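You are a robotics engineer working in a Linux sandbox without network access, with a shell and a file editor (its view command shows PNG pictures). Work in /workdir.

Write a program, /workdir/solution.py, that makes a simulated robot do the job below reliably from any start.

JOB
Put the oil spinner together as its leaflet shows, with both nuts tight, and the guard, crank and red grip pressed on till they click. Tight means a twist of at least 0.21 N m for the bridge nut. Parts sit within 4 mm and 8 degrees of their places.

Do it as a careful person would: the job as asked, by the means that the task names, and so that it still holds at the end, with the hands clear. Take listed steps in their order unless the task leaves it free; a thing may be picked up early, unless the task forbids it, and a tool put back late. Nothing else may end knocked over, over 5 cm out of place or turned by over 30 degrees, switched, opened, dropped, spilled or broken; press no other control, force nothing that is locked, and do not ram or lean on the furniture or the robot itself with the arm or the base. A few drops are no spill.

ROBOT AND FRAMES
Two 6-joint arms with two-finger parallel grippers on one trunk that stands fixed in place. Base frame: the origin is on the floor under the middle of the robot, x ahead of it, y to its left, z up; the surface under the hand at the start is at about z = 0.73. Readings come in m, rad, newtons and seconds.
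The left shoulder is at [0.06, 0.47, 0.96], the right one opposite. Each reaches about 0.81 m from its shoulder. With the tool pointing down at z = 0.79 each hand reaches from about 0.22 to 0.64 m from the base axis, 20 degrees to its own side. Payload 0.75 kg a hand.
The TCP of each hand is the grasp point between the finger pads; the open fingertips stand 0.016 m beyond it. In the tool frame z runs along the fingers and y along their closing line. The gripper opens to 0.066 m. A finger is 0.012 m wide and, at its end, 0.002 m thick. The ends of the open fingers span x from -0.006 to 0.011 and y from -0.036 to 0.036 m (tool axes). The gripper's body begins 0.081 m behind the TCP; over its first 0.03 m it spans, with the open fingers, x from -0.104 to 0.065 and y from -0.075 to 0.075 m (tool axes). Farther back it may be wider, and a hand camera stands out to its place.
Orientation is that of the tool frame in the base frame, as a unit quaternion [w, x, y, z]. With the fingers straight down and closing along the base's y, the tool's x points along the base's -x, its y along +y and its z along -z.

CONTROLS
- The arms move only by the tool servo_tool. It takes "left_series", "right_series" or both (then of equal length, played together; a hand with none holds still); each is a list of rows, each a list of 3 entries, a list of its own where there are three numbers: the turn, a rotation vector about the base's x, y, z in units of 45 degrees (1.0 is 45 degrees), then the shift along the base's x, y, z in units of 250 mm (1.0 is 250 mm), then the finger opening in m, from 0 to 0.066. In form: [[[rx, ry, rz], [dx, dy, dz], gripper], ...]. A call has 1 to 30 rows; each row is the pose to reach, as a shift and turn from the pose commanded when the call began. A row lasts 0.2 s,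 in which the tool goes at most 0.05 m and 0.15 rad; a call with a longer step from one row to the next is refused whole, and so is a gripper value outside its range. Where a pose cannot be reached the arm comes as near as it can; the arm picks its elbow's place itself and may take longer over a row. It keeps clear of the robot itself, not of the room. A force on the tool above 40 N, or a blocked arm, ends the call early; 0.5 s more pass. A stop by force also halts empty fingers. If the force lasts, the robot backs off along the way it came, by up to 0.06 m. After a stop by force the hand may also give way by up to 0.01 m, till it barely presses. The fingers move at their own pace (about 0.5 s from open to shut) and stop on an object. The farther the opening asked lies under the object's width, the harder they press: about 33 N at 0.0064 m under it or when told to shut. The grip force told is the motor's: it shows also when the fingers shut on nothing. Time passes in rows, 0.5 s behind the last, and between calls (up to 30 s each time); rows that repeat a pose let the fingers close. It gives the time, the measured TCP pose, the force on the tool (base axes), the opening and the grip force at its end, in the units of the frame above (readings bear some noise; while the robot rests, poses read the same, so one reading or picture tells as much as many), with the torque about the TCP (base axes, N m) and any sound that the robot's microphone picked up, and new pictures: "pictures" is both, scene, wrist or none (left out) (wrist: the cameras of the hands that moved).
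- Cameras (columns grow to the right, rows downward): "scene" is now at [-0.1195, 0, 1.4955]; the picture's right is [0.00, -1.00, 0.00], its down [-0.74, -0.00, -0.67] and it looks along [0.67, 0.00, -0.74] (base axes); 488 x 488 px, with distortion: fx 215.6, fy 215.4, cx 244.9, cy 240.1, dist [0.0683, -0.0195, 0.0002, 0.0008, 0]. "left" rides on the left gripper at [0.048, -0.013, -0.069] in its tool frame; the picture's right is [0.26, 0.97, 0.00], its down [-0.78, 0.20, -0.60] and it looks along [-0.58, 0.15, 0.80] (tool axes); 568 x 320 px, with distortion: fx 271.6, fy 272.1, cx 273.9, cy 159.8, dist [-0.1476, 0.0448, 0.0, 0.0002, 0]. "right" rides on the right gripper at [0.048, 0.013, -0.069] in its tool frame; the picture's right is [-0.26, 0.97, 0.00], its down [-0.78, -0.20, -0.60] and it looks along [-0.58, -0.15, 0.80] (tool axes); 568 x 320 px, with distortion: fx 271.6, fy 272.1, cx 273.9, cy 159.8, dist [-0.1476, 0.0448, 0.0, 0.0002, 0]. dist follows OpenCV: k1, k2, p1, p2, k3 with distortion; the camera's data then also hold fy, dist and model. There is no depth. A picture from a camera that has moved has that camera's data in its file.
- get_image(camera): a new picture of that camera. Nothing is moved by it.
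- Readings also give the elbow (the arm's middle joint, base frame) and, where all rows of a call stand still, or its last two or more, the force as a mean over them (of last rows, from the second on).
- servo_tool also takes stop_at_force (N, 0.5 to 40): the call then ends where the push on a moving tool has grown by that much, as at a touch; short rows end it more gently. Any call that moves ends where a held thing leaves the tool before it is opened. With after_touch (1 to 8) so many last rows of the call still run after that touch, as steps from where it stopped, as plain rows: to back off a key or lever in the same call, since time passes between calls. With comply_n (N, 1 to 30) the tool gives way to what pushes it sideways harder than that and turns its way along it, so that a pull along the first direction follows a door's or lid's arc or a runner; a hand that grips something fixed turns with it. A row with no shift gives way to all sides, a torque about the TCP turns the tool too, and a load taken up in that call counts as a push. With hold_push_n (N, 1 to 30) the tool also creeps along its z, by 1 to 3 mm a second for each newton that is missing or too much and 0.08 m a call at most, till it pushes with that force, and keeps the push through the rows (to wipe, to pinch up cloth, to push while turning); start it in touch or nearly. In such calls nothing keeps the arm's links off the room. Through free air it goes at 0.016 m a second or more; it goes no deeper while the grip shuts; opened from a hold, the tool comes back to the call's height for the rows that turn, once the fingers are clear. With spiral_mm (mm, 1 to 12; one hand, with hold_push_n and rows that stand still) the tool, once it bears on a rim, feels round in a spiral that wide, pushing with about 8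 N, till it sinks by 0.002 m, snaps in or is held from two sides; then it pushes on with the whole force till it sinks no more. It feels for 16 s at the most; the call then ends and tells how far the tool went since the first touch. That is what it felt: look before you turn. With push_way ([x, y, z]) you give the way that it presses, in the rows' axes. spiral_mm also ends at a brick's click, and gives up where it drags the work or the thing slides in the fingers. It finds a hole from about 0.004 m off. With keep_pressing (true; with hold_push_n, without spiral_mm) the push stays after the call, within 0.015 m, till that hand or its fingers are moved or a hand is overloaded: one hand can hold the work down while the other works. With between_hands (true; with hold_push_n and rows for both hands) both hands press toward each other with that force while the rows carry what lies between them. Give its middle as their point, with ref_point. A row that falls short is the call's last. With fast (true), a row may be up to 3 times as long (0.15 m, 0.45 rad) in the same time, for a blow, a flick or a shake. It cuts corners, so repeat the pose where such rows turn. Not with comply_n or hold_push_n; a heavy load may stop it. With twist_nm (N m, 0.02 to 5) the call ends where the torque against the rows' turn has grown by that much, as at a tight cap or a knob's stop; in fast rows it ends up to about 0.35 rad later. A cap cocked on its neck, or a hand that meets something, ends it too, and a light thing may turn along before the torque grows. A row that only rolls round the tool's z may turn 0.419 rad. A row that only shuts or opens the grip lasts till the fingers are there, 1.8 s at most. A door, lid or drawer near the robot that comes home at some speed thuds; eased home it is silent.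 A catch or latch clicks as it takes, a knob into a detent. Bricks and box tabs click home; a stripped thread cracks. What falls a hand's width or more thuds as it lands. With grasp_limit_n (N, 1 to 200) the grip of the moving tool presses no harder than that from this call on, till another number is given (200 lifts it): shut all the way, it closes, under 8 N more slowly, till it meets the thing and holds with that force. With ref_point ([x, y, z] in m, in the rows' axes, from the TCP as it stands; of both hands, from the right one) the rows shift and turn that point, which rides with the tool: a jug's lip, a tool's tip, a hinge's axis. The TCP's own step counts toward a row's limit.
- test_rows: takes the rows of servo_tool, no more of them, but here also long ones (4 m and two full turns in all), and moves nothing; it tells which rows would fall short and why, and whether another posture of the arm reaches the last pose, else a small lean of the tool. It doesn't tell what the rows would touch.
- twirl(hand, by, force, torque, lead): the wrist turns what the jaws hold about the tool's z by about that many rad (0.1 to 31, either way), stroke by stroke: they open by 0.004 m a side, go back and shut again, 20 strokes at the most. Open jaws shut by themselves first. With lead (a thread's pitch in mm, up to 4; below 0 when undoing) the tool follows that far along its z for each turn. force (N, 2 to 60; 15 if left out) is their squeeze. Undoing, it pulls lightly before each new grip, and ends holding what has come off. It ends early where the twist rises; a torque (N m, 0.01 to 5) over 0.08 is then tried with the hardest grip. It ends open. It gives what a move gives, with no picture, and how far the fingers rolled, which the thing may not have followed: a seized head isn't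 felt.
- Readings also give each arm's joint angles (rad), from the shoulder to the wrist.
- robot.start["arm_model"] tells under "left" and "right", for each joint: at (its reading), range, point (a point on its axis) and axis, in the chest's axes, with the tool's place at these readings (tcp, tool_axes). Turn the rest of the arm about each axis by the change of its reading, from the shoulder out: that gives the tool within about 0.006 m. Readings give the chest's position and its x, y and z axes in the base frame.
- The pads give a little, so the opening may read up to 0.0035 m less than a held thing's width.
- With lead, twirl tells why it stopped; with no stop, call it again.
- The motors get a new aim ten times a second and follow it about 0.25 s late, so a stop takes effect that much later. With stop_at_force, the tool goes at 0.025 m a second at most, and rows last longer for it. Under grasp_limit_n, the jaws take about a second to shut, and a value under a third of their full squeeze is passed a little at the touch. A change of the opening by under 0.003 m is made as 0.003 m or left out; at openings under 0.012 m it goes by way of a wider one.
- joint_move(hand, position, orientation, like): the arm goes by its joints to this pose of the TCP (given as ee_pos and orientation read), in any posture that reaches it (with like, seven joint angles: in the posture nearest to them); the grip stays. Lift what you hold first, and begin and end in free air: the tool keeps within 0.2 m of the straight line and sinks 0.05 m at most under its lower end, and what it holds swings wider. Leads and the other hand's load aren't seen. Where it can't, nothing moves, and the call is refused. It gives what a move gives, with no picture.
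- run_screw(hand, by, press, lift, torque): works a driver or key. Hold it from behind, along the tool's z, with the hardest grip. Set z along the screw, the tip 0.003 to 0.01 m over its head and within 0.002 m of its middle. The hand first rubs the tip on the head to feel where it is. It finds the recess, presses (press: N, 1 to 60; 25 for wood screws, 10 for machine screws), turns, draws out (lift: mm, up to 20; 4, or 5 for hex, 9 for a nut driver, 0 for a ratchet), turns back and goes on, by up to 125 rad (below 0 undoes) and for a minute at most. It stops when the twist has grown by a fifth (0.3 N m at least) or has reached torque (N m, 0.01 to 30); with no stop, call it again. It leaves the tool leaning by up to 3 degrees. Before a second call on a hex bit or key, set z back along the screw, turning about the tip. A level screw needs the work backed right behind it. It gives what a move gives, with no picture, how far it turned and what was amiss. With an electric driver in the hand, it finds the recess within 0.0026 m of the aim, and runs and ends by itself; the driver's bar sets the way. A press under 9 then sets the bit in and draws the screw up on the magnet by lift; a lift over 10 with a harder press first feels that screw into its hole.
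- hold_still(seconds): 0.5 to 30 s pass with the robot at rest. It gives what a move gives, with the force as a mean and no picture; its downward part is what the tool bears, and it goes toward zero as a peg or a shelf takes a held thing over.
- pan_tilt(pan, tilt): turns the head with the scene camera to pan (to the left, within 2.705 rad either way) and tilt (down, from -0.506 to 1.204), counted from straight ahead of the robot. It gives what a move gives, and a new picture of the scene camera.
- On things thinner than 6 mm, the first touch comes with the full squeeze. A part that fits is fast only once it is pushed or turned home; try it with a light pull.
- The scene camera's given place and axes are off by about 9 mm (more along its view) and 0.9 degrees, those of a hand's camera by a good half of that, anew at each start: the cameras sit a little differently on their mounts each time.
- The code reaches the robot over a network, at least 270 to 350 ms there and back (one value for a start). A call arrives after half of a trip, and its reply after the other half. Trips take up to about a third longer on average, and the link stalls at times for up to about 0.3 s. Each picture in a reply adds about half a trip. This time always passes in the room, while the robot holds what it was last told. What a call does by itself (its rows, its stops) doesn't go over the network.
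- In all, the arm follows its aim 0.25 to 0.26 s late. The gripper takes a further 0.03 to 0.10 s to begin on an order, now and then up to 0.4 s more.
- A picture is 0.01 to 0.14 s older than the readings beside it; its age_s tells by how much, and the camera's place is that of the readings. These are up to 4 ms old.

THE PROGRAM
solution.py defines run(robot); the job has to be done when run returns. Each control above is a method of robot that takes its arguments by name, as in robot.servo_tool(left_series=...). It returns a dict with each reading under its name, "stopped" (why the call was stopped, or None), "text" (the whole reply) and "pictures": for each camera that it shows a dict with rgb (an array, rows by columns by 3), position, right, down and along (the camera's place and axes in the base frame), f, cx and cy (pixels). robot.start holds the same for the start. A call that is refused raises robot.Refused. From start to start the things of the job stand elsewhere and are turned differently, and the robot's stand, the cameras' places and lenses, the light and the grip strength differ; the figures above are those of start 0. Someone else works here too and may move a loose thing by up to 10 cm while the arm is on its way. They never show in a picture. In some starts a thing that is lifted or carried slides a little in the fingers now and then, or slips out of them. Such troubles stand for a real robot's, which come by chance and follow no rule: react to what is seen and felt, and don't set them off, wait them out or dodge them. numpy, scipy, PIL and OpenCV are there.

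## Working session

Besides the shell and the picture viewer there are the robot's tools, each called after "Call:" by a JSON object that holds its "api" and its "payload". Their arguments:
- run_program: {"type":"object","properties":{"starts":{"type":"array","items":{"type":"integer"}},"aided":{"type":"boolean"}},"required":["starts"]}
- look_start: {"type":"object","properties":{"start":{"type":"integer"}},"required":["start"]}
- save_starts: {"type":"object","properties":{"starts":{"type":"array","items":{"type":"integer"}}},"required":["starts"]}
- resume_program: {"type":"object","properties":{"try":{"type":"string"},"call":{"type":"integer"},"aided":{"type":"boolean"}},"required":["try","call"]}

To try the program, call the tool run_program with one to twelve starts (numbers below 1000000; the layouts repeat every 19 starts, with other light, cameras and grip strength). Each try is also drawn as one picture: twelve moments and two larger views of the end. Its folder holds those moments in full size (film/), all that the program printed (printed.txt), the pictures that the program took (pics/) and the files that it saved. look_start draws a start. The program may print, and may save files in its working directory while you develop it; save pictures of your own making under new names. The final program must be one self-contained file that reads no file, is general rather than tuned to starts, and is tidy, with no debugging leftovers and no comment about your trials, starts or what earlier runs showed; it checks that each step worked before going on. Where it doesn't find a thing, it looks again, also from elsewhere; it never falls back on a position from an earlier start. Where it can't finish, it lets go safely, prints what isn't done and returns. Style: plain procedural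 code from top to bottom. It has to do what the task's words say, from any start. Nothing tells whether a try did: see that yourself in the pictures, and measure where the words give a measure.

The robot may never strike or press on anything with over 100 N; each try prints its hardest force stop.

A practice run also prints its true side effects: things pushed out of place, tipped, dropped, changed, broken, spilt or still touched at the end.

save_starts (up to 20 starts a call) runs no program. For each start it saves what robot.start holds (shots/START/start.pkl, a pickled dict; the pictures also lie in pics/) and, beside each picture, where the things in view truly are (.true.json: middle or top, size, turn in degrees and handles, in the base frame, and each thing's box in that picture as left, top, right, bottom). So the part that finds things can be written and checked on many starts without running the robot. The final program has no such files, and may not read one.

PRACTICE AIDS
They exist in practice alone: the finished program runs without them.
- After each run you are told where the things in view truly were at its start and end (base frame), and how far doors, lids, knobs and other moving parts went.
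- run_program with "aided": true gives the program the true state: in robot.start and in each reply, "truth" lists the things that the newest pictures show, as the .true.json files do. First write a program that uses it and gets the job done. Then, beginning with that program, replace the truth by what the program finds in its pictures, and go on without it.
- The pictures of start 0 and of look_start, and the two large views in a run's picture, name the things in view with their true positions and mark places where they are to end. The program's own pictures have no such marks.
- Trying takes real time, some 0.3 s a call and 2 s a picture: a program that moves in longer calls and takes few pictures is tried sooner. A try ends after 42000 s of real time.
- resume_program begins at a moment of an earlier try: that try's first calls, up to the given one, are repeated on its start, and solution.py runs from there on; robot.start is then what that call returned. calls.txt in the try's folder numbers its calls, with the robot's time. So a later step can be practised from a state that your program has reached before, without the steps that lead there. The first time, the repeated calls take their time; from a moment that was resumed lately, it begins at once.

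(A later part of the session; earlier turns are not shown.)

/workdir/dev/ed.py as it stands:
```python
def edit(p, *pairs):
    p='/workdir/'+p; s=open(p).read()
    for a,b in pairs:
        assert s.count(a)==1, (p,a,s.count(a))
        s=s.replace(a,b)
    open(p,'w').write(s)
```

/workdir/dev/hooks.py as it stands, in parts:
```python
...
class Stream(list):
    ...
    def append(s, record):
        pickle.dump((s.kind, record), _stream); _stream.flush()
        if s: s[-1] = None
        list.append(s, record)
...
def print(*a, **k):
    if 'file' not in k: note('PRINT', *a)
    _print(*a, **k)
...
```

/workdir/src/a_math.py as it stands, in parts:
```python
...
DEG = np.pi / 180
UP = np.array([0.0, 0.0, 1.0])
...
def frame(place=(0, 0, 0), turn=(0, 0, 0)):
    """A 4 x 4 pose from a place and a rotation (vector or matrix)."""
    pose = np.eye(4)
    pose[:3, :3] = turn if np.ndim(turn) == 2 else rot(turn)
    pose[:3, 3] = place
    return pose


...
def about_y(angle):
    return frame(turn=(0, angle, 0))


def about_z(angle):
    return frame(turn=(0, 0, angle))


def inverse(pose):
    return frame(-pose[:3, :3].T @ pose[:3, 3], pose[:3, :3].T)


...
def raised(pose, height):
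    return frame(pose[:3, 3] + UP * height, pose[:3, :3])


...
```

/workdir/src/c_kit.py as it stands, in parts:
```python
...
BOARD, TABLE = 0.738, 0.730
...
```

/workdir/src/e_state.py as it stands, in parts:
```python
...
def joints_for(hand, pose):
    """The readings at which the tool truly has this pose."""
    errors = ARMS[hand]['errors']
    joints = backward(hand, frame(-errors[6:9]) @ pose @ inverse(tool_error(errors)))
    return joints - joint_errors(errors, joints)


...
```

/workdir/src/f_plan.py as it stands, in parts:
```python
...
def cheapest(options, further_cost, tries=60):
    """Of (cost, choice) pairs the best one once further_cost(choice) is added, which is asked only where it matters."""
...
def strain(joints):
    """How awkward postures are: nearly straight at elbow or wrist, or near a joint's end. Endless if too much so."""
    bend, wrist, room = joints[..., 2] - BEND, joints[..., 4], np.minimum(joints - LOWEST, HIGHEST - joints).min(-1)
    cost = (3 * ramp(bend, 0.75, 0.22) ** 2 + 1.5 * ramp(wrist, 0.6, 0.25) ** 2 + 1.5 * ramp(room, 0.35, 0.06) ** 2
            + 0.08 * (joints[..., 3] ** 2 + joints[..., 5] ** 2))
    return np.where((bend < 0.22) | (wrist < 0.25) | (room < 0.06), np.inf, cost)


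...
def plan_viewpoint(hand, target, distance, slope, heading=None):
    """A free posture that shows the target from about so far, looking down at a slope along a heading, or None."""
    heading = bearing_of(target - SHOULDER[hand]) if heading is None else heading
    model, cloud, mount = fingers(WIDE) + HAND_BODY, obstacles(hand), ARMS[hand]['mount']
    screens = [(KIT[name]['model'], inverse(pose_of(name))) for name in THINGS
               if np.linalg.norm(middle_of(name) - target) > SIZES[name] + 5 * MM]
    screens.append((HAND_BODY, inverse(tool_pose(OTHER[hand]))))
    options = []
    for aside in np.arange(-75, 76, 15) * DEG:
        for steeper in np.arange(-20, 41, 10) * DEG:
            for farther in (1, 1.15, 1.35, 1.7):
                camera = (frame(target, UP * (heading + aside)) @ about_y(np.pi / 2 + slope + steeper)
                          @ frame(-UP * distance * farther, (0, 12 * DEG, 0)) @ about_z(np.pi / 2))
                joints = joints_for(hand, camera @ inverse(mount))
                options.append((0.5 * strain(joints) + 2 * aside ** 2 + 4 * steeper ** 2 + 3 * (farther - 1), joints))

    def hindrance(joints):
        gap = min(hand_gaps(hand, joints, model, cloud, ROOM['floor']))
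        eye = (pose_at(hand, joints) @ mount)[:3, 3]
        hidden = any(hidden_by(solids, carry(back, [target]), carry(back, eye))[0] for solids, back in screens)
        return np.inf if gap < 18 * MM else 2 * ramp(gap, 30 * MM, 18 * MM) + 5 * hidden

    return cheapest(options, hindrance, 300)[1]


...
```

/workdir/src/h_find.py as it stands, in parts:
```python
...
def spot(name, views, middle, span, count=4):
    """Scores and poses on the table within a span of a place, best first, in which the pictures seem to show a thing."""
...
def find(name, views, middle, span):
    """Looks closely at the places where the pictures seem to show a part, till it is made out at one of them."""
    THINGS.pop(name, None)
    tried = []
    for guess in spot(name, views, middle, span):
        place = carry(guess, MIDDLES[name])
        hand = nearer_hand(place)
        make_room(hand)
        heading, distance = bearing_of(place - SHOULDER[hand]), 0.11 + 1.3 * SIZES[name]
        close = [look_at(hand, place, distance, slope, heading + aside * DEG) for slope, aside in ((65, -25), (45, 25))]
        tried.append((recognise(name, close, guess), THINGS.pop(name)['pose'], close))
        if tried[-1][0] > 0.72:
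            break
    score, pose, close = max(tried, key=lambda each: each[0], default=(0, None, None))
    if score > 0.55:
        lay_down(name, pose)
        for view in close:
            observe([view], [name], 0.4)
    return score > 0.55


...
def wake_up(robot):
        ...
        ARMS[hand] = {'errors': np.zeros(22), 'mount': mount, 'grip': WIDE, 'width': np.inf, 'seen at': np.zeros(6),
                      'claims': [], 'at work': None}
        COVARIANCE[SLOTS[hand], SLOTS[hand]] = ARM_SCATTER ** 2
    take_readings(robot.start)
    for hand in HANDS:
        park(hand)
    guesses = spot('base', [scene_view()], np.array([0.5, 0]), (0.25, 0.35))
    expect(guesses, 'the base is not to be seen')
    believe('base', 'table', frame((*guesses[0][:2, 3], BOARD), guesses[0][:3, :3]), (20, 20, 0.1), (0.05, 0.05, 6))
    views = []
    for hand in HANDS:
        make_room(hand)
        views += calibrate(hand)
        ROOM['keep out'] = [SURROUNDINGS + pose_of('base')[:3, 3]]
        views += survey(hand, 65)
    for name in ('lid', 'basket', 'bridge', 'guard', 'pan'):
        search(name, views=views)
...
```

```bash
cd /workdir && cat src/i_skills.py
```

```text
# ---------------------------------------------------------------- handling the parts

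SLIDE = ((4, 0, 4), (1, 12, 1))     # mm and degrees by which a part may slide in the fingers
PITCH = 1.25                        # mm that a nut sinks in one turn
TIGHT = 0.21                        # N m


def still_held(name):
    hand = THINGS[name]['on']
    return hand in HANDS and abs(ARMS[hand]['opening'] - ARMS[hand]['width'] + 1 * MM) < 4.5 * MM


def height_of(name):
    """In mm over the foot of the spindle."""
    return KIT[name]['seat'][2] + (pose_of(name) - seat_of(name))[2, 3] / MM


def in_seat(name):
    """Whether a part sits in its place, or on the way there if it has yet to be fastened."""
    off, seat = inverse(seat_of(name)) @ pose_of(name), KIT[name]['seat'][2]
    highest = seat if name in ROOM['fast'] else KIT[name].get('loose', seat)
    return np.hypot(*off[:2, 3]) < 3.5 * MM and off[2, 2] > np.cos(6 * DEG) and seat - 3.5 < height_of(name) < highest + 3


def reach_for(stand):
    """Brings the open fingers round a part, looking at it on the way."""
    name, hand = stand['name'], stand['hand']
    hold, gone = inverse(pose_of(name)) @ stand['tool'], f'the {name} is not where it was'
    make_room(hand)
    heading = bearing_of((stand['tool'] @ ARMS[hand]['mount'])[:3, 2])
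    doubt(name, (2, 2, 0), (0, 0, 2))
    expect(observe([look_at(hand, middle_of(name), 0.14 + SIZES[name], 55, heading)], [name], 0.5), gone)
    travel(hand, joints_for(hand, backed_off(pose_of(name) @ hold)), stand['opening'])
    ARMS[hand]['at work'] = stand
    expect(observe([hand_view(hand)], [name], 0.4), gone)
    settle(hand, backed_off(pose_of(name) @ hold), 3 * MM)
    glide(hand, raised(pose_of(name) @ hold, 4 * MM), 14 * MM)
    expect(observe([hand_view(hand)], [name], 0.35), gone)
    settle(hand, pose_of(name) @ hold)
    return hold


def take(stand):
    name, hand = stand['name'], stand['hand']
    hold = reach_for(stand)
    held = inverse(tool_pose(hand)) @ pose_of(name)
    set_grip(hand, 0, grasp_limit_n=200)
    ARMS[hand]['width'] = stand['width']
    believe(name, hand, frame((0, -carry(held @ hold, PAD)[1], 0)) @ held, (1, 0.5, 1), (1.5, 4, 1.5))
    lift(name)
    expect(seen_in_hand(name), f'the {name} did not come along')


def lift(name):
    """Lifts the held part; with no more than a light pull as long as it is on its guides."""
    hand, rise = THINGS[name]['on'], (KIT[name]['gates'][0] + 8 - height_of(name)) * MM
    if np.hypot(*(pose_of(name) - seat_of(name))[:2, 3]) < 12 * MM:
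        left = feed(hand, raised(tool_pose(hand), rise), slack=1 * MM, most=6, way=-1)
        expect(left < 3 * MM, f'the {name} sticks')
    else:
        glide(hand, raised(tool_pose(hand), 30 * MM))


def seen_in_hand(name):
    doubt(name, (0.5, 0, 0.5), (0.3, 1.5, 0.3))
    return still_held(name) and observe([hand_view(THINGS[name]['on'])], [name], 0.35, SLIDE)


def tool_for(stand, target):
    """The tool pose next to the planned one that gives the held part a pose, or one that looks the same."""
    held, turns = THINGS[stand['name']]['pose'], KIT[stand['name']]['turns']
    part = stand['tool'] @ held
    part = nudged(part, target[:3, 3] - part[:3, 3], turn_onto(part[:3, 2], target[:3, 2]))
    if turns:
        part = part @ about_z(wrapped(turns * bearing_of(part[:3, :3].T @ target[:3, 0])) / turns)
    return part @ inverse(held)


def leave_on_base(name):
    if THINGS[name]['on'] in HANDS:
        believe(name, 'base', inverse(pose_of('base')) @ pose_of(name), 1, 1.5)


def let_go(stand):
    """Opens the hand, leaves the part on the table or the base and backs off."""
    name, hand = stand['name'], stand['hand']
    ease(hand)
    if stand['seat']:
        leave_on_base(name)
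    else:
        lay_down(name, pose_of(name))
    set_grip(hand, stand['opening'])
    glide(hand, backed_off(tool_pose(hand)), 22 * MM)
    ARMS[hand]['at work'] = None


def put_down(stand):
    """Carries the held part to a free spot and lowers it till it touches."""
    name, hand = stand['name'], stand['hand']
    travel(hand, joints_for(hand, tool_for(stand, raised(stand['pose'], 20 * MM))))
    if seen_in_hand(name):
        glide(hand, tool_for(stand, raised(stand['pose'], 8 * MM)))
    feed(hand, tool_for(stand, raised(stand['pose'], -1.5 * MM)), slack=3 * MM, most=0)
    let_go(stand)
    expect(observe([hand_view(hand)], [name], 0.45), f'the {name} did not stay where it was put')


def watch(name):
    """Both cameras tell how a part stands to what is built so far."""
    built = [each for each in things_on('base') if each != name]
    jump = SLIDE if THINGS[name]['on'] in HANDS else (3, 4)
    views = [hand_view(hand) for hand in HANDS if not parked(hand)]
    expect(observe(views, [name, 'base'] + built, 0.35, jump), f'the {name} is not to be seen at the base')


def bring_over(stand):
    """Carries the held part over its seat, and brings the other hand's camera to see it from the side."""
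    name, hand = stand['name'], stand['hand']
    gate = KIT[name]['gates'][0]
    make_room(hand)
    travel(hand, joints_for(hand, tool_for(stand, seat_of(name, gate + 14))))
    ARMS[hand]['claims'] = [pose_at(hand, joints) for joints in stand['postures']]
    viewpoint = plan_viewpoint(OTHER[hand], seat_of(name, gate)[:3, 3], 0.15 + 0.7 * SIZES[name], 22 * DEG)
    ARMS[hand]['claims'] = []
    travel(OTHER[hand], viewpoint, WIDE)
    doubt(name, (1, 0, 1), (0.5, 3, 0.5))
    doubt('base', (1, 1, 0), (0, 0, 0.5))
    watch(name)


def slide_on(stand):
    """Lowers the held part through its gates; where it catches, it is lifted and tried again a little aside."""
    name, hand = stand['name'], stand['hand']
    gates, seat = KIT[name]['gates'], KIT[name]['seat'][2]
    for gate, end in zip(gates, [gate + 4 for gate in gates[1:]] + [seat - 0.5]):
        for count, aside in enumerate(((0, 0), (0, 0), (1.5, 0), (-1.5, 0), (0, 1.5), (0, -1.5))):
            if count or gate == gates[0]:
                glide(hand, tool_for(stand, seat_of(name, gate + 6)))
                settle(hand, tool_for(stand, seat_of(name, gate + 5)), 1.2 * MM, THINGS[name]['pose'][:3, 3])
                watch(name)
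            shift, foot = frame(np.r_[aside, 0] * MM), THINGS[name]['pose'][:3, 3]
            if count or gate == gates[0]:
                settle(hand, shift @ tool_for(stand, seat_of(name, gate + 2.5)), 0.6 * MM, foot)
            feed(hand, shift @ tool_for(stand, seat_of(name, end)), foot, 0.3 * MM + np.hypot(*aside) * MM)
            doubt(name, (0.5, 0, 0.5), (0.5, 1.5, 0.5))
            watch(name)
            if in_seat(name) if gate == gates[-1] else height_of(name) < end + 3:
                break
        else:
            raise RuntimeError(f'the {name} does not go on')


def press_home(hands, point):
    """Pushes down with one hand or two, harder step by step, till there is a click."""
    heard, starts = ROOM['clicks'], {hand: tool_pose(hand) for hand in hands}
    for push in range(6, 36, 4):
        for hand in hands if ROOM['clicks'] == heard else ():
            sunk = miss(hand, starts[hand], point)[0][2]
            steer(hand, raised(starts[hand], sunk - 1.2 * MM), push / len(hands), point)
    return ROOM['clicks'] > heard


def rim_pose(hand):
    """The tool pose, in the base's frame, that lays the fingers' edges on the hand's own side of the guard's rim."""
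    top, side = inverse(pose_of('base')) @ raised(seat_of('guard'), 66 * MM), np.sign(SHOULDER[hand][1])
    options = [((azimuth - 110) / 15 + (60 - lean) / 10 + abs(swing) / 20,
                top @ about_z(side * azimuth * DEG) @ frame((66.4 * MM, 0, 0), UP * (180 + swing) * DEG)
                @ about_y((180 - lean) * DEG) @ frame(-FINGER_EDGE))
               for azimuth in (110, 116, 122) for lean in range(40, 66, 5) for swing in range(-30, 31, 10)]
    model, cloud = fingers(14 * MM) + HAND_BODY, obstacles(None, 'guard')

    def tightness(tool):
        tips, body = hand_gaps(hand, joints_for(hand, pose_of('base') @ tool), model, cloud, BOARD)
        return 9 * ramp(tips, 4 * MM, 0) + 9 * ramp(body, 14 * MM, 0)

    return cheapest([(cost + strain(joints_for(hand, pose_of('base') @ tool)), tool) for cost, tool in options],
                    tightness)[1]


def press_guard():
    """Clicks the guard onto the pan with both hands, since a push on one side only tips it."""
    tools = {hand: rim_pose(hand) for hand in HANDS}
    for hand in HANDS:
        travel(hand, joints_for(hand, raised(pose_of('base') @ tools[hand], 15 * MM)), 14 * MM)
    watch('guard')
    for hand in HANDS:
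        settle(hand, raised(pose_of('base') @ tools[hand], 6 * MM), 1.2 * MM)
        feed(hand, raised(pose_of('base') @ tools[hand], -3 * MM), FINGER_EDGE, 1 * MM, 0)
    clicked = press_home(HANDS, FINGER_EDGE)
    for hand in HANDS:
        steer(hand, tool_pose(hand), 5, FINGER_EDGE)
    for hand in HANDS:
        ease(hand)
    for hand in HANDS:
        glide(hand, backed_off(tool_pose(hand)))
    return clicked


def plan_swing(stand):
    """The tool's poses in the nut's frame, in the way that tightens it, as far round as arm and room allow."""
    name, hand, seat = stand['name'], stand['hand'], seat_of(stand['name'])
    hold = inverse(stand['pose']) @ stand['tool']
    model, cloud, swing = fingers(stand['opening']) + HAND_BODY, obstacles(hand, name), [hold]
    for way in (1, -1):
        for angle in np.arange(7.5, 150, 7.5):
            tool = about_z(way * angle * DEG) @ hold
            joints = joints_for(hand, seat @ tool)
            if angle > 30 and (strain(joints) > 1.8 or hand_gaps(hand, joints, model, cloud, BOARD)[1] < 12 * MM):
                break
            swing.insert(0 if way > 0 else len(swing), tool)
    return np.array(swing)


def twist_on(hand):
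    return ARMS[hand]['torque'][2]


def screw_down(stand):
    """Turns a nut down stroke by stroke. The grip is so light that it slips on the tight nut and spares the thread."""
    name, hand, seat = stand['name'], stand['hand'], KIT[stand['name']]['seat'][2]
    ease(hand)
    leave_on_base(name)
    make_room(hand)
    swing, idling, squeeze, turned, stiff = plan_swing(stand), [], 19, 0, False
    for stroke in range(70):
        poses = list(seat_of(name, max(height_of(name), seat)) @ swing)
        first = np.argmin(np.linalg.norm(poses[:-1] - tool_pose(hand), axis=(1, 2))) + 1
        if stiff:
            set_grip(hand, 0, grasp_limit_n=squeeze)
            for angle in range(5, 46, 4):
                follow(hand, [nudged(poses[0], turn=-UP * angle * DEG, pivot=seat_of(name)[:3, 3])], 1)
                if twist_on(hand) - np.median(idling) > 1.5 * TIGHT:
                    return True
            squeeze, first = squeeze + 5, 7
        follow(hand, poses[first:], 2, opening=0, grasp_limit_n=squeeze)
        idling.append(twist_on(hand))
        turns = len(poses[first:]) * 7.5 / 360
        turned += turns
        THINGS[name]['pose'] = raised(THINGS[name]['pose'], -np.clip(height_of(name) - seat, 0, PITCH * turns) * MM)
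        follow(hand, poses[-2::-1], opening=stand['opening'])
        if stroke % 3 == 0:
            doubt(name, (0.2, 0.2, 1), 0.3)
            doubt('base', (1, 1, 0), (0, 0, 0.5))
            expect(observe([hand_view(hand)], [name, 'base', 'bridge', 'lid']), f'the {name} has left its stud')
        settle(hand, seat_of(name, max(height_of(name), seat)) @ swing[0], 1.8 * MM)
        stiff = height_of(name) < seat + 2.5 and (idling[-1] - np.median(idling) > TIGHT / 2 or turned > 7)
        expect(squeeze < 45 and (turned < 9 or stiff), f'the {name} does not come tight')
    return False


def fasten(stand):
    """Screws a nut down, or presses the crank or the grip home, with the fingers that are round it."""
    name, hand = stand['name'], stand['hand']
    if name in ('crank', 'grip') and ARMS[hand]['grip']:
        set_grip(hand, 0, grasp_limit_n=200)
    if screw_down(stand) if name in NUTS else name in ('crank', 'grip') and press_home([hand], PAD):
        ROOM['fast'].add(name)


def put_on(stand):
    name, heard = stand['name'], ROOM['clicks']
    bring_over(stand)
    slide_on(stand)
    if ROOM['clicks'] > heard and name not in NUTS:
        ROOM['fast'].add(name)
    else:
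        fasten(stand)
    let_go(stand)
    watch(name)


def fasten_again(name):
    """For a part that sits loose in its place with no hand on it."""
    if name != 'guard':
        stand = plan_hold(name)
        reach_for(stand)
        fasten(stand)
        let_go(stand)
    elif press_guard():
        ROOM['fast'].add(name)
    watch(name)


def inspect(names):
    """Looks from both sides at parts that should be on the base; tells whether the first is there."""
    views = [look_at(hand, middle_of(names[0]), 0.2 + SIZES[names[0]], 45) for hand in HANDS]
    doubt('base', (2, 2, 0), (0, 0, 1))
    return observe(views, names + ['base'], 0.55, (3, 5))


def free_hands():
    for hand, arm in ARMS.items():
        if arm['at work']:
            set_grip(hand, arm['at work']['opening'])
            arm['at work'] = None
            glide(hand, backed_off(tool_pose(hand)))


def recover(name):
    """After a mishap, puts the part down if it is still held, or else gets the hand clear and finds the part again."""
    if name in THINGS and still_held(name):
        hand = THINGS[name]['on']
        lift(name)
        put_down(plan_set_down(name, hand, ARMS[hand]['at work']['row']))
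        return
    near = middle_of(name) if name in THINGS else None
    THINGS.pop(name, None)
    free_hands()
    if near is not None and np.hypot(*(near - seat_of(name)[:3, 3])[:2]) < 40 * MM:
        believe(name, 'base', inverse(pose_of('base')) @ seat_of(name, KIT[name].get('loose')), (1, 1, 3), 2)
        if inspect([name]):
            return
    ROOM['fast'].discard(name)
    search(name, near)


def install(name, to_seat=True):
    """Works on a part till it is seen in its place and is fast there (or, if not to_seat, stands upright)."""
    mishap = None
    for _ in range(14):
        try:
            if mishap:
                recover(name)
                mishap = None
            elif not to_seat and pose_of(name)[2, 2] > 0.99:
                return
            elif not in_seat(name):
                start, goal = plan_move(name, to_seat)
                take(start)
                (put_on if goal['seat'] else put_down)(goal)
            elif name in FASTENED and name not in ROOM['fast']:
                fasten_again(name)
            else:
                return
        except RuntimeError as error:
            mishap = str(error)
            print(f'{name}: {mishap}; looking again')
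    raise RuntimeError(mishap or f'the {name} does not go home')
```

```bash
cd /workdir && cat dev/t_plan.py dev/truth.py dev/load.py dev/ed.py dev/lg.sh dev/tr.sh dev/rp.py; ls shots runs; free -m
```

```text
exec(open('/workdir/dev/load.py').read())
def setup(s):
    THINGS.clear()
    for h,sg in(('left',1),('right',-1)):
        q=backward(h,frame((.3,sg*.5,1.1),(0,170*DEG,0)))
        ARMS[h]=dict(joints=q,rest=np.eye(4),errors=np.zeros(22),opening=.066,claims=[])
    for n,t in layout_truth(s).items(): believe(n,'table',true_pose(n,t) if t['tilt']>50 else resting(n,t['centre'],frame(turn=true_pose(n,t)[:3,:3])),1,1)
    THINGS['base']['pose'][2,3]=BOARD
    ROOM['keep out']=[SURROUNDINGS+pose_of('base')[:3,3]]
    ROOM['floor']=BOARD
    ROOM['board']=cv2.convexHull(np.concatenate([carry(pose_of(n),CLOUDS[n])[:,:2] for n in THINGS if n not in SMALL]).astype(np.float32))
def desc(st):
    T=st['tool']; q=st['postures'][0]
    gp=hand_gaps(st['hand'],q,fingers(st['opening'])+HAND_BODY,obstacles(None,st['name']),BOARD)
    return f"[az{bearing_of(T[:3,2])/DEG:.0f} t{np.arccos(min(1,-T[2,2]))/DEG:.0f} b{st['postures'][:,2].min()-BEND:.2f} g{gp[1]/MM:.0f} z{(carry(T,PAD)-st['pose'][:3,3])[2]/MM:.0f} r{np.arcsin(T[2,1])/DEG:.0f}]"
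if __name__=='__main__':
  for s in map(int,sys.argv[1:]):
    setup(s); print('layout',s,pose_of('base')[:2,3],[n for n in KIT if n not in THINGS])
    for n,seat in [('grip',False)]+[(n,True) for n in PARTS]:
        if n not in THINGS: continue
        t=time.time(); out=[]
        for k in range(4):
            try: a,b=plan_move(n,seat)
            except RuntimeError: out.append('NONE'); break
            out.append(a['hand'][0].upper()+desc(a)+(desc(b) if b['seat'] else f"via{b['pose'][2,2]:.0f}"))
            if b['seat']: break
            THINGS[n]['pose']=b['pose']
            if not seat and b['pose'][2,2]>.99: break
        if seat: believe(n,'base',frame(np.array(KIT[n]['seat'])*MM),1,1)
        if n in NUTS: out.append(f"swing {(len(plan_swing(b))-1)*7.5}")
        if len(out)>1 or 'NONE' in out or n=='grip': print(f' {n} {time.time()-t:.0f}s',' '.join(out))

TRUE_NAMES={'drip cup':'cup','oil pan':'pan','thrust bush':'bush','spin basket':'basket','spinner lid':'lid','bridge bar':'bridge','top bearing':'bearing','splash guard':'guard','bridge nut':'nut','crank':'crank','crank grip':'grip','spinner base':'base'}
def true_things(things):
    out={}; nuts=sorted([t for t in things if t['name']=='bridge nut'],key=lambda t:t['centre'][1])
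    for t in things:
        n=TRUE_NAMES.get(t['name'])
        if n is None: continue
        if n=='nut': n=NUTS[nuts.index(t)]
        out[n]=t
    return out
def true_pose(n,t):
    yaw=(t['yaw']+90)*DEG
    R=about_z(yaw)
    if t['tilt']>50: R=about_z(yaw+90*DEG)@about_y(t['tilt']*DEG)
    return frame(np.array(t['centre'])-carry(R,MIDDLES[n]))@R
def layout_truth(s):
    import json
    return true_things(json.load(open(f'/workdir/shots/{s%19}/pics/000_scene.true.json'))['things'])
import glob,sys,json,time,pickle,os
sys.path.insert(0,'/workdir/dev')
for f in sorted(glob.glob('/workdir/src/*.py')): exec(compile(open(f).read(),f,'exec'))
exec(open('/workdir/dev/truth.py').read())
from show import mont
np.set_printoptions(precision=3,suppress=True,linewidth=200)
def edit(p, *pairs):
    p='/workdir/'+p; s=open(p).read()
    for a,b in pairs:
        assert s.count(a)==1, (p,a,s.count(a))
        s=s.replace(a,b)
    open(p,'w').write(s)
#!/bin/bash
# lg.sh RUN [from] : short log
d=$(ls -d /workdir/runs/$(printf %03d ${1%%_*})_start$([[ $1 == *_* ]] && echo ${1##*_} || echo '*') | head -1)
awk -v f=${2:-0} -v t=${3:-99999} '/^\[/{n=substr($1,2)+0; if(n>=f && n<=t) print}' $d/log.txt | sed -E 's/ [0-9.]+s / /; s/\[ +/[/g; s/  +/ /g; s/(ok [a-z ]+:[0-9.]+)( [a-z ]+:0\.[6-9][0-9])+/\1/' | cut -c1-190
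#!/bin/bash
d=$(ls -d /workdir/runs/$(printf %03d ${1%%_*})_start$([[ $1 == *_* ]] && echo ${1##*_} || echo '*') | head -1)
awk -v f=${2:-0} -v t=${3:-99999} '/^\[/{n=substr($1,2)+0; if(n>=f && n<=t) print}' $d/trace.txt | sed -E 's/\[ +/[/g; s/  +/ /g' | cut -c1-150
# replay helpers for dev.pkl
exec(open('/workdir/dev/load.py').read())
np.set_printoptions(precision=1,suppress=True,linewidth=200)
def load_run(run):
    global D, VC
    from rd import read_run
    D=read_run(run); VC={}
    return D
def restore(s):
    import copy
    ARMS.clear(); ARMS.update(copy.deepcopy(s['arms'])); THINGS.clear(); THINGS.update(copy.deepcopy(s['things']))
    COVARIANCE[:]=s['cov']; ROOM.update(s['room'])
def get_view(i):
    if i not in VC:
        v=D['views'][i]; im=cv2.imdecode(v['png'],1)
        w=new_view(dict(rgb=im,f=v['focal'][0],fy=v['focal'][1],cx=v['centre'][0],cy=v['centre'][1],dist=v['dist']))
        w.update({k:v[k] for k in ('hand','arms','pose','id','things','n') if k in v})
        if 'hand' in w: mask_fingers(w)
        VC[i]=w
    return VC[i]
def draw(view,names=None,s=1.5,label='',crop=None,gam=0.75,lines=True):
    im=(255*(view['image'][...,::-1]/255.)**gam).astype(np.uint8)
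    im=cv2.resize(im,None,fx=s,fy=s,interpolation=cv2.INTER_CUBIC if s>=1 else cv2.INTER_AREA)
    eye=inverse(camera_pose(view))
    tools={h:tool_pose(h,view['arms'][h]) for h in HANDS} if 'arms' in view else None
    ns=list(THINGS); items=[(view,KIT[n]['model'],1) for n in ns]; poses=[eye@pose_of(n,tools) for n in ns]
    if tools:
        o=OTHER[view['hand']]; ns.append(o); items.append((view,fingers(view['arms'][o]['opening'])+HAND_BODY,1)); poses.append(eye@tools[o])
    if lines:
      for n,e in zip(ns,visible_edges(items,poses,3)):
        for p in e['pixel']:
            u,v=np.round((p+0.5)*s-0.5).astype(int); k=1 if s<2.5 else 2
            im[v:v+k,u:u+k]=(255,0,255) if names and n in names else (255,255,0)
    if crop:
        c=project(view,carry(eye@pose_of(names[0],tools),MIDDLES[names[0]]))*s
        im=cv2.getRectSubPix(im,(crop,crop),tuple(np.round(c)+0.5*(crop%2==0)))
    if 'hand' in view: im=np.ascontiguousarray(im[::-1,::-1])
    cv2.putText(im,label,(3,12),0,0.45,(0,255,255),1)
    return im
if __name__=='__main__':
    # rp.py RUN cols scale crop obs...   (obs: N after, bN before, rN raw, vN view id with the last state)
    load_run(sys.argv[1]); cols=int(sys.argv[2]); s=float(sys.argv[3]); crop=int(sys.argv[4]); ims=[]
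    for a in sys.argv[5:]:
        if a[0]=='v':
            i=int(a[1:]); os_=[o for o in D['obs'] if max(o['views'])>=i] or D['obs'][-1:]
            restore(os_[0]['after']); ims.append(draw(get_view(i),os_[0]['names'],s,a,0,lines=False)); continue
        o=D['obs'][int(a.lstrip('br'))]; restore(o['before' if a[0]=='b' else 'after'])
        for i in o['views']: ims.append(draw(get_view(i),o['names'],s,f"{a} v{i} {o['names'][0]}",crop,lines=a[0]!='r'))
    mont(ims,cols)
runs:
002_start1
003_start0
004_start0
005_start0
006_start0
006_start21
007_start21
008_start2
009_start2
010_start2
010_start8
011_start2
012_start2
013_start0
014_start0
015_start0
016_start0
017_start0
018_start0
019_start0
020_start0
021_start0
022_start0
023_start0
024_start0
025_start0
026_start0
027_start12
027_start13
027_start18
027_start3
027_start4
027_start5
027_start7
027_start8

shots:
0
1
10
11
12
13
14
15
16
17
18
2
3
4
5
6
7
8
9
               total        used        free      shared  buff/cache   available
Mem:            3984         277        3778          13         104        3706
Swap:              0           0           0
```

```bash
cd /workdir && python - <<'E'
import sys; sys.path.insert(0,'dev')
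from ed import edit
edit('src/f_plan.py',
("""    options = []
    for aside in np.arange(-75, 76, 15) * DEG:
        for steeper in np.arange(-20, 41, 10) * DEG:
            for farther in (1, 1.15, 1.35, 1.7):
                camera = (frame(target, UP * (heading + aside)) @ about_y(np.pi / 2 + slope + steeper)
                          @ frame(-UP * distance * farther, (0, 12 * DEG, 0)) @ about_z(np.pi / 2))
                joints = joints_for(hand, camera @ inverse(mount))
                options.append((0.5 * strain(joints) + 2 * aside ** 2 + 4 * steeper ** 2 + 3 * (farther - 1), joints))
""",
"""    costs, cameras = zip(*[(2 * aside ** 2 + 4 * steeper ** 2 + 3 * (farther - 1),
                            frame(target, UP * (heading + aside)) @ about_y(np.pi / 2 + slope + steeper)
                            @ frame(-UP * distance * farther, (0, 12 * DEG, 0)))
                           for aside in np.arange(-90, 91, 15) * DEG for farther in (1, 1.15, 1.35, 1.7, 2.2, 3)
                           for steeper in np.arange(-50, 41, 10) * DEG if 0 < slope + steeper < 110 * DEG])
    postures = joints_for(hand, np.array(cameras) @ about_z(np.pi / 2) @ inverse(mount))
"""),
("    return cheapest(options, hindrance, 300)[1]","    return cheapest(zip(costs + 0.5 * strain(postures), postures), hindrance, 400)[1]"))
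edit('src/h_find.py',
("    for guess in spot(name, views, middle, span):","    for _, guess in spot(name, views, middle, span):"),
("""frame((*guesses[0][:2, 3], BOARD), guesses[0][:3, :3])""","""raised(guesses[0][1], BOARD - guesses[0][1][2, 3])"""))
E
for s in 3 4 5 8 12 13 18; do echo == $s; dev/lg.sh 27_$s | grep -E "spot|recognise" | cut -c1-130; done | head -150
```

```text
== 3
[3] obs0 spot base [412. 126.] [460. 126.] [436. 134.] [404. 150.]
[43] obs13 spot lid [444. -94.] [452. -118.] [472. -54.] [424. -54.]
[47] obs14 recognise 0.89 lid@table [445.8 -95.2 750. ] tilt 0.0 | err [2.8 -0.2 0. ] T0 Y0
[47] obs17 spot basket [280. -106.] [264. 338.] [452. 330.] [604. 74.]
[51] obs18 recognise 0.67 basket@table [279.1 -104.8 797. ] tilt 0.0 | err [3.1 -0.8 0. ] T0 Y-10
[57] obs19 recognise 0.44 basket@table [268.9 342.8 797. ] tilt 0.0 | err [-7.1 446.8 0. ] T0 Y-10
[61] obs20 recognise 0.42 basket@table [449. 339.8 797. ] tilt 0.0 | err [173. 443.8 0. ] T0 Y-10
[65] obs21 recognise 0.33 basket@table [605.1 75.6 797. ] tilt 0.0 | err [329.1 179.6 0. ] T0 Y-10
[65] obs24 spot bridge [240. 122.] [240. 94.] [240. 150.] [240. 66.]
[69] obs25 recognise 0.91 bridge@table [241.3 120.9 744. ] tilt 0.0 yaw -0.1 | err [3.3 0.9 0. ] T0 Y0
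[69] obs28 spot guard [456. 338.] [284. 334.] [440. 358.] [476. 322.]
[73] obs29 recognise 0.63 guard@table [454.5 335.8 771. ] tilt 0.0 | err [3.5 -0.2 0. ] T0 Y0
[77] obs30 recognise 0.32 guard@table [277.8 334. 771. ] tilt 0.0 | err [-173.2 -2. 0. ] T0 Y0
[81] obs31 recognise 0.65 guard@table [452.2 337.7 771. ] tilt 0.0 | err [1.2 1.7 0. ] T0 Y0
[85] obs32 recognise 0.59 guard@table [457.3 334.2 771. ] tilt 0.0 | err [6.3 -1.8 0. ] T0 Y0
[85] obs35 spot pan [264. 334.] [600. 110.] [608. 190.] [440. 350.]
[89] obs36 recognise 0.73 pan@table [275.2 348.6 752. ] tilt 0.0 yaw -90.1 | err [2.2 0.6 0. ] T0 Y-90
[89] obs39 spot cup [352. 470.] [508. 514.] [284. -230.] [524. 542.]
[93] obs40 recognise 0.87 cup@table [352.2 467.9 751.5] tilt 0.0 | err [2.2 -0.1 0.5] T0 Y177
[93] obs43 spot bearing [508. 522.] [276. -226.] [520. 546.] [284. -322.]
[97] obs44 recognise 0.80 bearing@table [509.7 522.7 748.4] tilt 0.0 | err [1.7 -0.3 0.4] T0 Y21
[97] obs47 spot bush [284. 562.] [276. -226.] [596. 302.] [536. 294.]
[101] obs48 recognise 0.84 bush@table [284.2 555.5 742.9] tilt 29.9 | err [2.2 -0.5 0.9] T31 Y76
[101] obs51 spot crank [388. -258.] [200. 298.] [260. -322.] [592. 10.]
[105] obs52 recognise 0.81 crank@table [387.2 -259.2 752. ] tilt 0.0 yaw -127.7 | err [2.2 -0.2 -0. ] T0 Y-128
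[105] obs55 spot grip [520. -298.] [496. -290.] [604. 218.] [488. -266.]
[109] obs56 recognise 0.85 grip@table [500.7 -292.6 747.5] tilt 84.9 | err [3.7 0.4 -1.5] T85 Y-49
[109] obs59 spot right nut [280. -226.] [284. -322.] [524. 542.] [224. -74.]
[113] obs60 recognise 0.80 right nut@table [277.6 -227.2 745.5] tilt 0.0 | err [2.6 -0.2 0.5] T0 Y92
[113] obs63 spot left nut [284. -322.] [524. 542.] [340. -130.] [232. -170.]
[117] obs64 recognise 0.70 left nut@table [279.9 -317.9 742.9] tilt 35.6 | err [2.9 -1.9 -0.1] T43 Y85
[121] obs65 recognise 0.46 left nut@table [517. 524.4 747.6] tilt 40.2 | err [242. 751.4 2.6] T0 Y92
[125] obs66 recognise 0.44 left nut@table [332.7 -139.9 746.4] tilt 127.0 | err [57.7 87.1 1.4] T0 Y92
[129] obs67 recognise 0.56 left nut@table [203.7 -163.9 745.6] tilt 92.7 | err [-71.3 63.1 0.6] T0 Y92
[129] PLAN grip right spot | strain 0.0 az 14 slant 6 at [484.0 -295.3 746.1] | strain 0.1 az 120 slant 5 at [358.2 -44.2 748.0] 2
[157] PLAN grip left spot | strain 1.2 az 148 slant 30 at [359.9 -44.1 747.3] | strain 1.0 az -80 slant 55 at [350.0 -30.0 738.0] 
== 4
[3] obs0 spot base [472. -22.] [500. -22.] [528. -22.] [448. -14.]
[43] obs13 spot lid [476. -274.] [500. -266.] [624. -90.] [468. -298.]
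[47] obs14 recognise 0.92 lid@table [476.5 -274.6 750. ] tilt 0.0 | err [-2.5 1.4 0. ] T0 Y-92
[47] obs17 spot basket [316. -234.] [308. 194.] [488. 202.] [652. -6.]
[51] obs18 recognise 0.79 basket@table [316. -233.8 797. ] tilt 0.0 | err [-2. 1.2 0. ] T0 Y0
[51] obs21 spot bridge [284. -30.] [284. -2.] [284. 26.] [284. -58.]
[55] obs22 recognise 0.95 bridge@table [284.8 -28.8 744. ] tilt 0.0 yaw 0.2 | err [-3.2 1.2 0. ] T0 Y0
[55] obs25 spot guard [488. 198.] [332. 186.] [508. 182.] [288. -302.]
[61] obs26 recognise 0.70 guard@table [489.6 196.9 771. ] tilt 0.0 | err [-3.4 1.9 0. ] T0 Y0
[65] obs27 recognise 0.35 guard@table [326.1 184.6 771. ] tilt 0.0 | err [-166.9 -10.4 0. ] T0 Y0
[69] obs28 recognise 0.72 guard@table [491.7 195.8 771. ] tilt 0.0 | err [-1.3 0.8 0. ] T0 Y0
[69] obs31 spot pan [308. 186.] [660. 30.] [652. -62.] [672. -6.]
[73] obs32 recognise 0.78 pan@table [320.5 199.3 752. ] tilt 0.0 yaw -90.3 | err [-2.5 1.3 0. ] T0 Y-90
[73] obs35 spot cup [564. 306.] [388. 314.] [316. -322.] [588. 322.]
[77] obs36 recognise 0.89 cup@table [563.6 305.4 751.5] tilt 0.0 | err [-2.4 1.4 0.5] T0 Y151
[77] obs39 spot bearing [384. 318.] [312. -326.] [588. 318.] [284. -470.]
[81] obs40 recognise 0.82 bearing@table [382.4 317.3 748.4] tilt 0.0 | err [-2.6 1.3 0.4] T0 Y153
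[81] obs43 spot bush [284. 366.] [312. -322.] [684. 242.] [684. 26.]
[85] obs44 recognise 0.83 bush@table [283.3 363.3 745.1] tilt 0.0 | err [-2.7 1.3 0.1] T0 Y174
[85] obs47 spot crank [408. -402.] [368. -198.] [180. -102.] [436. -438.]
[89] obs48 recognise 0.83 crank@table [408.2 -404.2 752. ] tilt 0.0 yaw 116.5 | err [-2.8 -0.2 0. ] T0 Y116
[89] obs51 spot grip [520. -510.] [512. -486.] [540. -526.] [684. -78.]
[93] obs52 recognise 0.85 grip@table [525.5 -520. 741.2] tilt 83.1 | err [-2.5 -0. 0.2] T85 Y147
[93] obs55 spot right nut [312. -326.] [288. -470.] [368. -190.] [380. -226.]
[97] obs56 recognise 0.81 right nut@table [311.6 -325.6 745.5] tilt 0.0 | err [-2.4 0.4 0.5] T0 Y129
[97] obs59 spot left nut [288. -470.] [368. -190.] [380. -226.] [336. -174.]
[101] obs60 recognise 0.77 left nut@table [283.2 -467.1 741.2] tilt 34.4 | err [-1.8 -0.1 -0.8] T38 Y132
[105] obs63 spot grip [520. -518.] [544. -526.]
[109] obs64 recognise 0.87 grip@table [525.6 -520.1 740.7] tilt 84.4 | err [-2.4 -0.1 -0.3] T85 Y147
[113] obs67 spot grip [520. -518.] [544. -530.]
[117] obs68 recognise 0.86 grip@table [525.4 -520. 741.3] tilt 84.3 | err [-2.6 0. 0.3] T85 Y147
[121] obs71 spot grip [520. -518.] [540. -534.]
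[125] obs72 recognise 0.86 grip@table [525.5 -520.2 741.3] tilt 84.5 | err [-2.5 -0.2 0.3] T85 Y147
[129] obs75 spot grip [520. -518.] [544. -530.]
[133] obs76 recognise 0.87 grip@table [525.8 -519.9 741. ] tilt 84.4 | err [-2.2 0.1 0. ] T85 Y147
[137] obs79 spot grip [520. -518.] [544. -530.]
[141] obs80 recognise 0.87 grip@table [525.5 -520. 741.3] tilt 84.8 | err [-2.5 0. 0.3] T85 Y147
[145] obs83 spot grip [520. -518.] [540. -534.]
[149] obs84 recognise 0.86 grip@table [525.8 -520.1 741.1] tilt 84.6 | err [-2.2 -0.1 0.1] T85 Y147
[153] obs87 spot grip [520. -514.] [540. -530.]
[157] obs88 recognise 0.86 grip@table [525.5 -519.9 741.3] tilt 84.0 | err [-2.5 0.1 0.3] T85 Y147
== 5
[3] obs0 spot base [416. -18.] [440. -10.] [464. -18.] [488. -10.]
[43] obs13 spot lid [440. -246.] [452. -294.] [460. -230.] [624. -146.]
[47] obs14 recognise 0.86 lid@table [440.2 -245.3 750. ] tilt 0.0 | err [-2.8 -0.3 0. ] T0 Y0
[47] obs17 spot basket [264. -238.] [260. 198.] [436. 198.] [284. -258.]
[51] obs18 recognise 0.72 basket@table [264.7 -236.2 797. ] tilt 0.0 | err [-3.3 -1.2 0. ] T0 Y0
[55] obs19 recognise 0.39 basket@table [265.2 202.6 797. ] tilt 0.0 | err [-2.8 437.6 0. ] T0 Y0
[59] obs20 recognise 0.40 basket@table [436.6 206.8 797. ] tilt 0.0 | err [168.6 441.8 0. ] T0 Y0
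[65] obs21 recognise 0.73 basket@table [266.2 -237.5 797. ] tilt 0.0 | err [-1.8 -2.5 0. ] T0 Y0
[65] obs24 spot bridge [236. -30.] [236. -58.] [236. -2.] [236. 26.]
[69] obs25 recognise 0.90 bridge@table [236.1 -32.2 744. ] tilt 0.0 yaw -0.2 | err [-1.9 -2.2 0. ] T0 Y0
[69] obs28 spot guard [440. 194.] [280. 186.] [640. -246.] [464. 182.]
[75] obs29 recognise 0.69 guard@table [440.9 194.3 771. ] tilt 0.0 | err [-2.1 -0.7 0. ] T0 Y0
[79] obs30 recognise 0.34 guard@table [278. 183.3 771. ] tilt 0.0 | err [-165. -11.7 0. ] T0 Y0
[85] obs31 recognise 0.22 guard@table [632.1 -236.8 771. ] tilt 0.0 | err [189.1 -431.8 0. ] T0 Y0
[89] obs32 recognise 0.68 guard@table [444. 193. 771.] tilt 0.0 | err [1. -2. 0.] T0 Y0
[89] obs35 spot pan [260. 186.] [572. 58.] [592. -118.] [416. 202.]
[93] obs36 recognise 0.79 pan@table [271.4 198.1 752. ] tilt 0.0 yaw -90.3 | err [-1.6 0.1 0. ] T0 Y-90
[93] obs39 spot cup [528. 394.] [296. 322.] [280. -414.] [284. -470.]
[97] obs40 recognise 0.90 cup@table [528.5 393.3 749.7] tilt 30.0 | err [-1.5 -0.7 -0.3] T29 Y144
[97] obs43 spot bearing [296. 322.] [276. -410.] [284. -466.] [552. 414.]
[101] obs44 recognise 0.83 bearing@table [295.2 322.1 748.4] tilt 0.0 | err [-1.8 0.1 0.4] T0 Y129
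[101] obs47 spot bush [296. 410.] [280. -410.] [604. 102.] [612. 18.]
[105] obs48 recognise 0.89 bush@table [294.7 407.2 741.9] tilt 152.9 | err [-1.3 0.2 -0.1] T28 Y-49
[105] obs51 spot crank [364. -386.] [280. -434.] [228. -294.] [184. 206.]
[109] obs52 recognise 0.74 crank@table [361.5 -386. 752. ] tilt 0.0 yaw -33.1 | err [-2.5 -2. 0. ] T0 Y-33
[109] obs55 spot grip [344. -450.] [600. 2.] [292. -466.] [368. -462.]
[113] obs56 recognise 0.87 grip@table [346.4 -453.8 749.3] tilt 84.4 | err [-2.6 -0.8 0.3] T85 Y-24
[113] obs59 spot right nut [280. -414.] [288. -470.] [592. -118.] [312. -190.]
[117] obs60 recognise 0.78 right nut@table [277.5 -413.4 745.5] tilt 0.0 | err [-2.5 -1.4 0.5] T0 Y92
[117] obs63 spot left nut [288. -470.] [592. -118.] [312. -190.] [620. 90.]
[121] obs64 recognise 0.62 left nut@table [285.3 -468.5 741.6] tilt 37.6 | err [-2.7 -1.5 -0.4] T41 Y61
== 8
[3] obs0 spot base [572. 30.] [600. 30.] [628. 30.] [548. 38.]
[43] obs13 spot lid [600. -226.] [592. 250.] [620. -210.] [608. -250.]
[47] obs14 recognise 0.83 lid@table [601.5 -227. 750. ] tilt 0.0 | err [4.5 4. 0. ] T0 Y88
[47] obs17 spot basket [424. -182.] [408. 238.] [772. -6.] [720. -26.]
[51] obs18 recognise 0.71 basket@table [422. -182.7 797. ] tilt 0.0 | err [4. 2.3 0. ] T0 Y0
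[57] obs19 recognise 0.45 basket@table [414.9 245.1 797. ] tilt 0.0 | err [-3.1 430.1 0. ] T0 Y0
== 12
[3] obs0 spot base [600. 38.] [624. 46.] [652. 38.] [576. 30.]
[43] obs13 spot lid [596. -194.] [592. 250.] [616. -178.] [772. -166.]
[47] obs14 recognise 0.84 lid@table [597.6 -192.9 750. ] tilt 0.0 | err [4.6 2.1 0. ] T0 Y0
[47] obs17 spot basket [424. -182.] [728. -138.] [440. 254.] [412. 242.]
[51] obs18 recognise 0.72 basket@table [422.5 -183.5 797. ] tilt 0.0 | err [4.5 1.5 0. ] T0 Y0
[51] obs21 spot bridge [364. 14.] [360. -14.] [372. 38.] [364. 62.]
[57] obs22 recognise 0.91 bridge@table [362.3 12.2 744. ] tilt 0.0 yaw 176.0 | err [4.3 2.2 0. ] T0 Y-4
[57] obs25 spot guard [596. 246.] [436. 238.] [820. -518.] [776. -178.]
[61] obs26 recognise 0.72 guard@table [597.1 247.3 771. ] tilt 0.0 | err [4.1 2.3 0. ] T0 Y0
[65] obs27 recognise 0.30 guard@table [428.3 235.9 771. ] tilt 0.0 | err [-164.7 -9.1 0. ] T0 Y0
[71] obs28 recognise 0.22 guard@table [821.4 -542.9 771. ] tilt 0.0 | err [228.4 -787.9 0. ] T0 Y0
== 13
[3] obs0 spot base [556. 26.] [580. 34.] [532. 34.] [604. 26.]
[43] obs13 spot lid [596. -194.] [584. 254.] [616. -178.] [572. -150.]
[47] obs14 recognise 0.87 lid@table [595.2 -192.5 750. ] tilt 0.0 | err [2.2 2.5 0. ] T0 Y0
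[47] obs17 spot basket [444. -174.] [712. 150.] [436. 254.] [760. -30.]
[51] obs18 recognise 0.71 basket@table [442.3 -170.6 797. ] tilt 0.0 | err [2.3 1.4 0. ] T0 Y111
[57] obs19 recognise 0.37 basket@table [718.2 143. 797. ] tilt 0.0 | err [278.2 315. -0. ] T0 Y111
[61] obs20 recognise 0.47 basket@table [422.2 248.1 797. ] tilt 0.0 | err [-17.8 420.1 -0. ] T0 Y111
== 18
[3] obs0 spot base [564. -42.] [588. -34.] [612. -42.] [544. -26.]
[43] obs13 spot lid [576. -270.] [588. 198.] [596. -254.] [768. -174.]
[47] obs14 recognise 0.88 lid@table [576.9 -269.4 750. ] tilt 0.0 | err [0.9 -2.4 0. ] T0 Y-104
[47] obs17 spot basket [416. -238.] [672. -578.] [772. -46.] [436. 202.]
[51] obs18 recognise 0.68 basket@table [419. -236.2 797. ] tilt 0.0 | err [1. -1.2 0. ] T0 Y0
[55] obs19 recognise 0.20 basket@table [668.6 -566.3 797. ] tilt 0.0 | err [250.6 -331.3 0. ] T0 Y0
```

```bash
cd /workdir && python - <<'E'
import json
for s in range(19):
    d=json.load(open(f'shots/{s}/pics/000_scene.true.json'))['things']
    if s==4:
        for t in d: print({k:t[k] for k in t if k!='box'})
    b=[t for t in d if t['name']=='spinner base'][0]['centre']
    print(s,b[:2],[(t['name'],[round((a-c)*1000) for a,c in zip(t['centre'],(b[0]+.0245,b[1],.738))],t['tilt'],t['yaw']) for t in d if t.get('tilt',0)>5 and t['name'] in('drip cup','thrust bush','top bearing','bridge nut','crank','crank grip')])
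E
```

```text
0 [0.409, 0.02] [('bridge nut', [-134, -437, 4], 40, -20.0), ('crank grip', [84, -364, 11], 83, 26.0)]
1 [0.459, 0.07] [('crank grip', [-67, -473, 3], 85, -169.0)]
2 [0.559, 0.02] [('crank grip', [2, -319, 11], 85, 144.0)]
3 [0.409, 0.12] [('thrust bush', [-152, 436, 4], 31, -14.0), ('bridge nut', [-156, -436, 5], 43, -5.0), ('crank grip', [64, -413, 11], 85, -139.0)]
{'name': 'drip cup', 'centre': [0.566, 0.304, 0.751], 'size': [0.035, 0.035, 0.027], 'yaw': 61.0, 'tilt': 0, 'foot_top_z': [0.738, 0.765]}
{'name': 'oil pan', 'centre': [0.323, 0.198, 0.752], 'size': [0.136, 0.162, 0.028], 'yaw': 180.0, 'tilt': 0, 'foot_top_z': [0.738, 0.766]}
{'name': 'thrust bush', 'centre': [0.286, 0.362, 0.745], 'size': [0.026, 0.026, 0.014], 'yaw': 84.0, 'tilt': 0, 'foot_top_z': [0.738, 0.752]}
{'name': 'spin basket', 'centre': [0.318, -0.235, 0.797], 'size': [0.108, 0.108, 0.118], 'yaw': -90.0, 'tilt': 0, 'foot_top_z': [0.738, 0.856]}
{'name': 'spinner lid', 'centre': [0.479, -0.276, 0.75], 'size': [0.136, 0.136, 0.024], 'yaw': 178.0, 'tilt': 0, 'foot_top_z': [0.738, 0.762]}
{'name': 'bridge bar', 'centre': [0.288, -0.03, 0.744], 'size': [0.208, 0.034, 0.012], 'yaw': -90.0, 'tilt': 0, 'foot_top_z': [0.738, 0.75]}
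{'name': 'top bearing', 'centre': [0.385, 0.316, 0.748], 'size': [0.03, 0.03, 0.021], 'yaw': 63.0, 'tilt': 0, 'foot_top_z': [0.738, 0.759]}
{'name': 'splash guard', 'centre': [0.493, 0.195, 0.771], 'size': [0.146, 0.146, 0.066], 'yaw': -90.0, 'tilt': 0, 'foot_top_z': [0.738, 0.804]}
{'name': 'bridge nut', 'centre': [0.314, -0.326, 0.745], 'size': [0.03, 0.029, 0.015], 'yaw': 39.0, 'tilt': 0, 'foot_top_z': [0.738, 0.753]}
{'name': 'bridge nut', 'centre': [0.285, -0.467, 0.742], 'size': [0.03, 0.029, 0.015], 'yaw': 42.0, 'tilt': 38, 'foot_top_z': [0.723, 0.76]}
{'name': 'crank', 'centre': [0.411, -0.404, 0.752], 'size': [0.028, 0.074, 0.028], 'yaw': 26.0, 'tilt': 0, 'foot_top_z': [0.738, 0.766]}
{'name': 'crank grip', 'centre': [0.528, -0.52, 0.741], 'size': [0.024, 0.024, 0.033], 'yaw': 57.0, 'tilt': 85, 'foot_top_z': [0.723, 0.76]}
{'name': 'spinner base', 'centre': [0.458, -0.03, 0.827], 'size': [0.21, 0.199, 0.178], 'yaw': -90.0, 'tilt': 0, 'foot_top_z': [0.738, 0.916]}
{'name': 'beige work board', 'centre': [0.408, -0.03, 0.738], 'size': [0.86, 0.33, 0.016], 'yaw': -90.0, 'tilt': 0, 'foot_top_z': [0.73, 0.746]}
4 [0.458, -0.03] [('bridge nut', [-198, -437, 4], 38, 42.0), ('crank grip', [45, -490, 3], 85, 57.0)]
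5 [0.409, -0.03] [('drip cup', [97, 424, 12], 29, 54.0), ('thrust bush', [-138, 437, 4], 28, -139.0), ('bridge nut', [-146, -437, 4], 41, -29.0), ('crank grip', [-85, -423, 11], 85, -114.0)]
6 [0.509, 0.07] [('drip cup', [-93, 437, 11], 28, 175.0), ('crank grip', [112, -328, 3], 85, -15.0)]
7 [0.559, 0.12] [('bridge nut', [-173, -438, 4], 37, 74.0), ('crank grip', [50, -394, 11], 85, -90.0)]
8 [0.559, 0.02] [('crank grip', [167, -412, 3], 85, -10.0)]
9 [0.509, 0.07] [('crank grip', [5, -301, 11], 85, -104.0)]
10 [0.559, 0.02] [('crank grip', [39, -428, 10], 90, 93.0)]
11 [0.459, 0.07] [('drip cup', [32, 442, 10], 20, 78.0), ('bridge nut', [-103, -437, 4], 40, -147.0), ('crank grip', [82, -365, 11], 86, 176.0)]
12 [0.559, 0.02] [('top bearing', [-158, 442, 5], 63, -10.0), ('crank grip', [55, -423, 11], 83, -72.0)]
13 [0.559, 0.02] [('top bearing', [-144, 479, 2], 180, 119.0), ('crank grip', [52, -358, 11], 85, 131.0)]
14 [0.459, 0.07] [('drip cup', [76, 441, 10], 20, -23.0), ('crank grip', [-10, -381, 11], 85, -22.0)]
15 [0.509, -0.03] [('top bearing', [-89, 473, 2], 180, -171.0), ('crank grip', [-48, -524, 3], 85, -89.0)]
16 [0.459, 0.02] [('crank grip', [37, -408, 11], 85, -113.0)]
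17 [0.509, 0.07] [('crank grip', [-25, -407, 11], 85, 162.0)]
18 [0.558, -0.03] [('drip cup', [-124, 437, 11], 28, -13.0), ('top bearing', [16, 475, 2], 180, 26.0), ('bridge nut', [-70, -436, 5], 46, 65.0), ('crank grip', [74, -381, 11], 85, 142.0)]
```

```bash
cd /workdir && OMP_NUM_THREADS=1 python dev/rp.py 27_4 2 1.5 0 r52 r64
```

```text
(no output)
```

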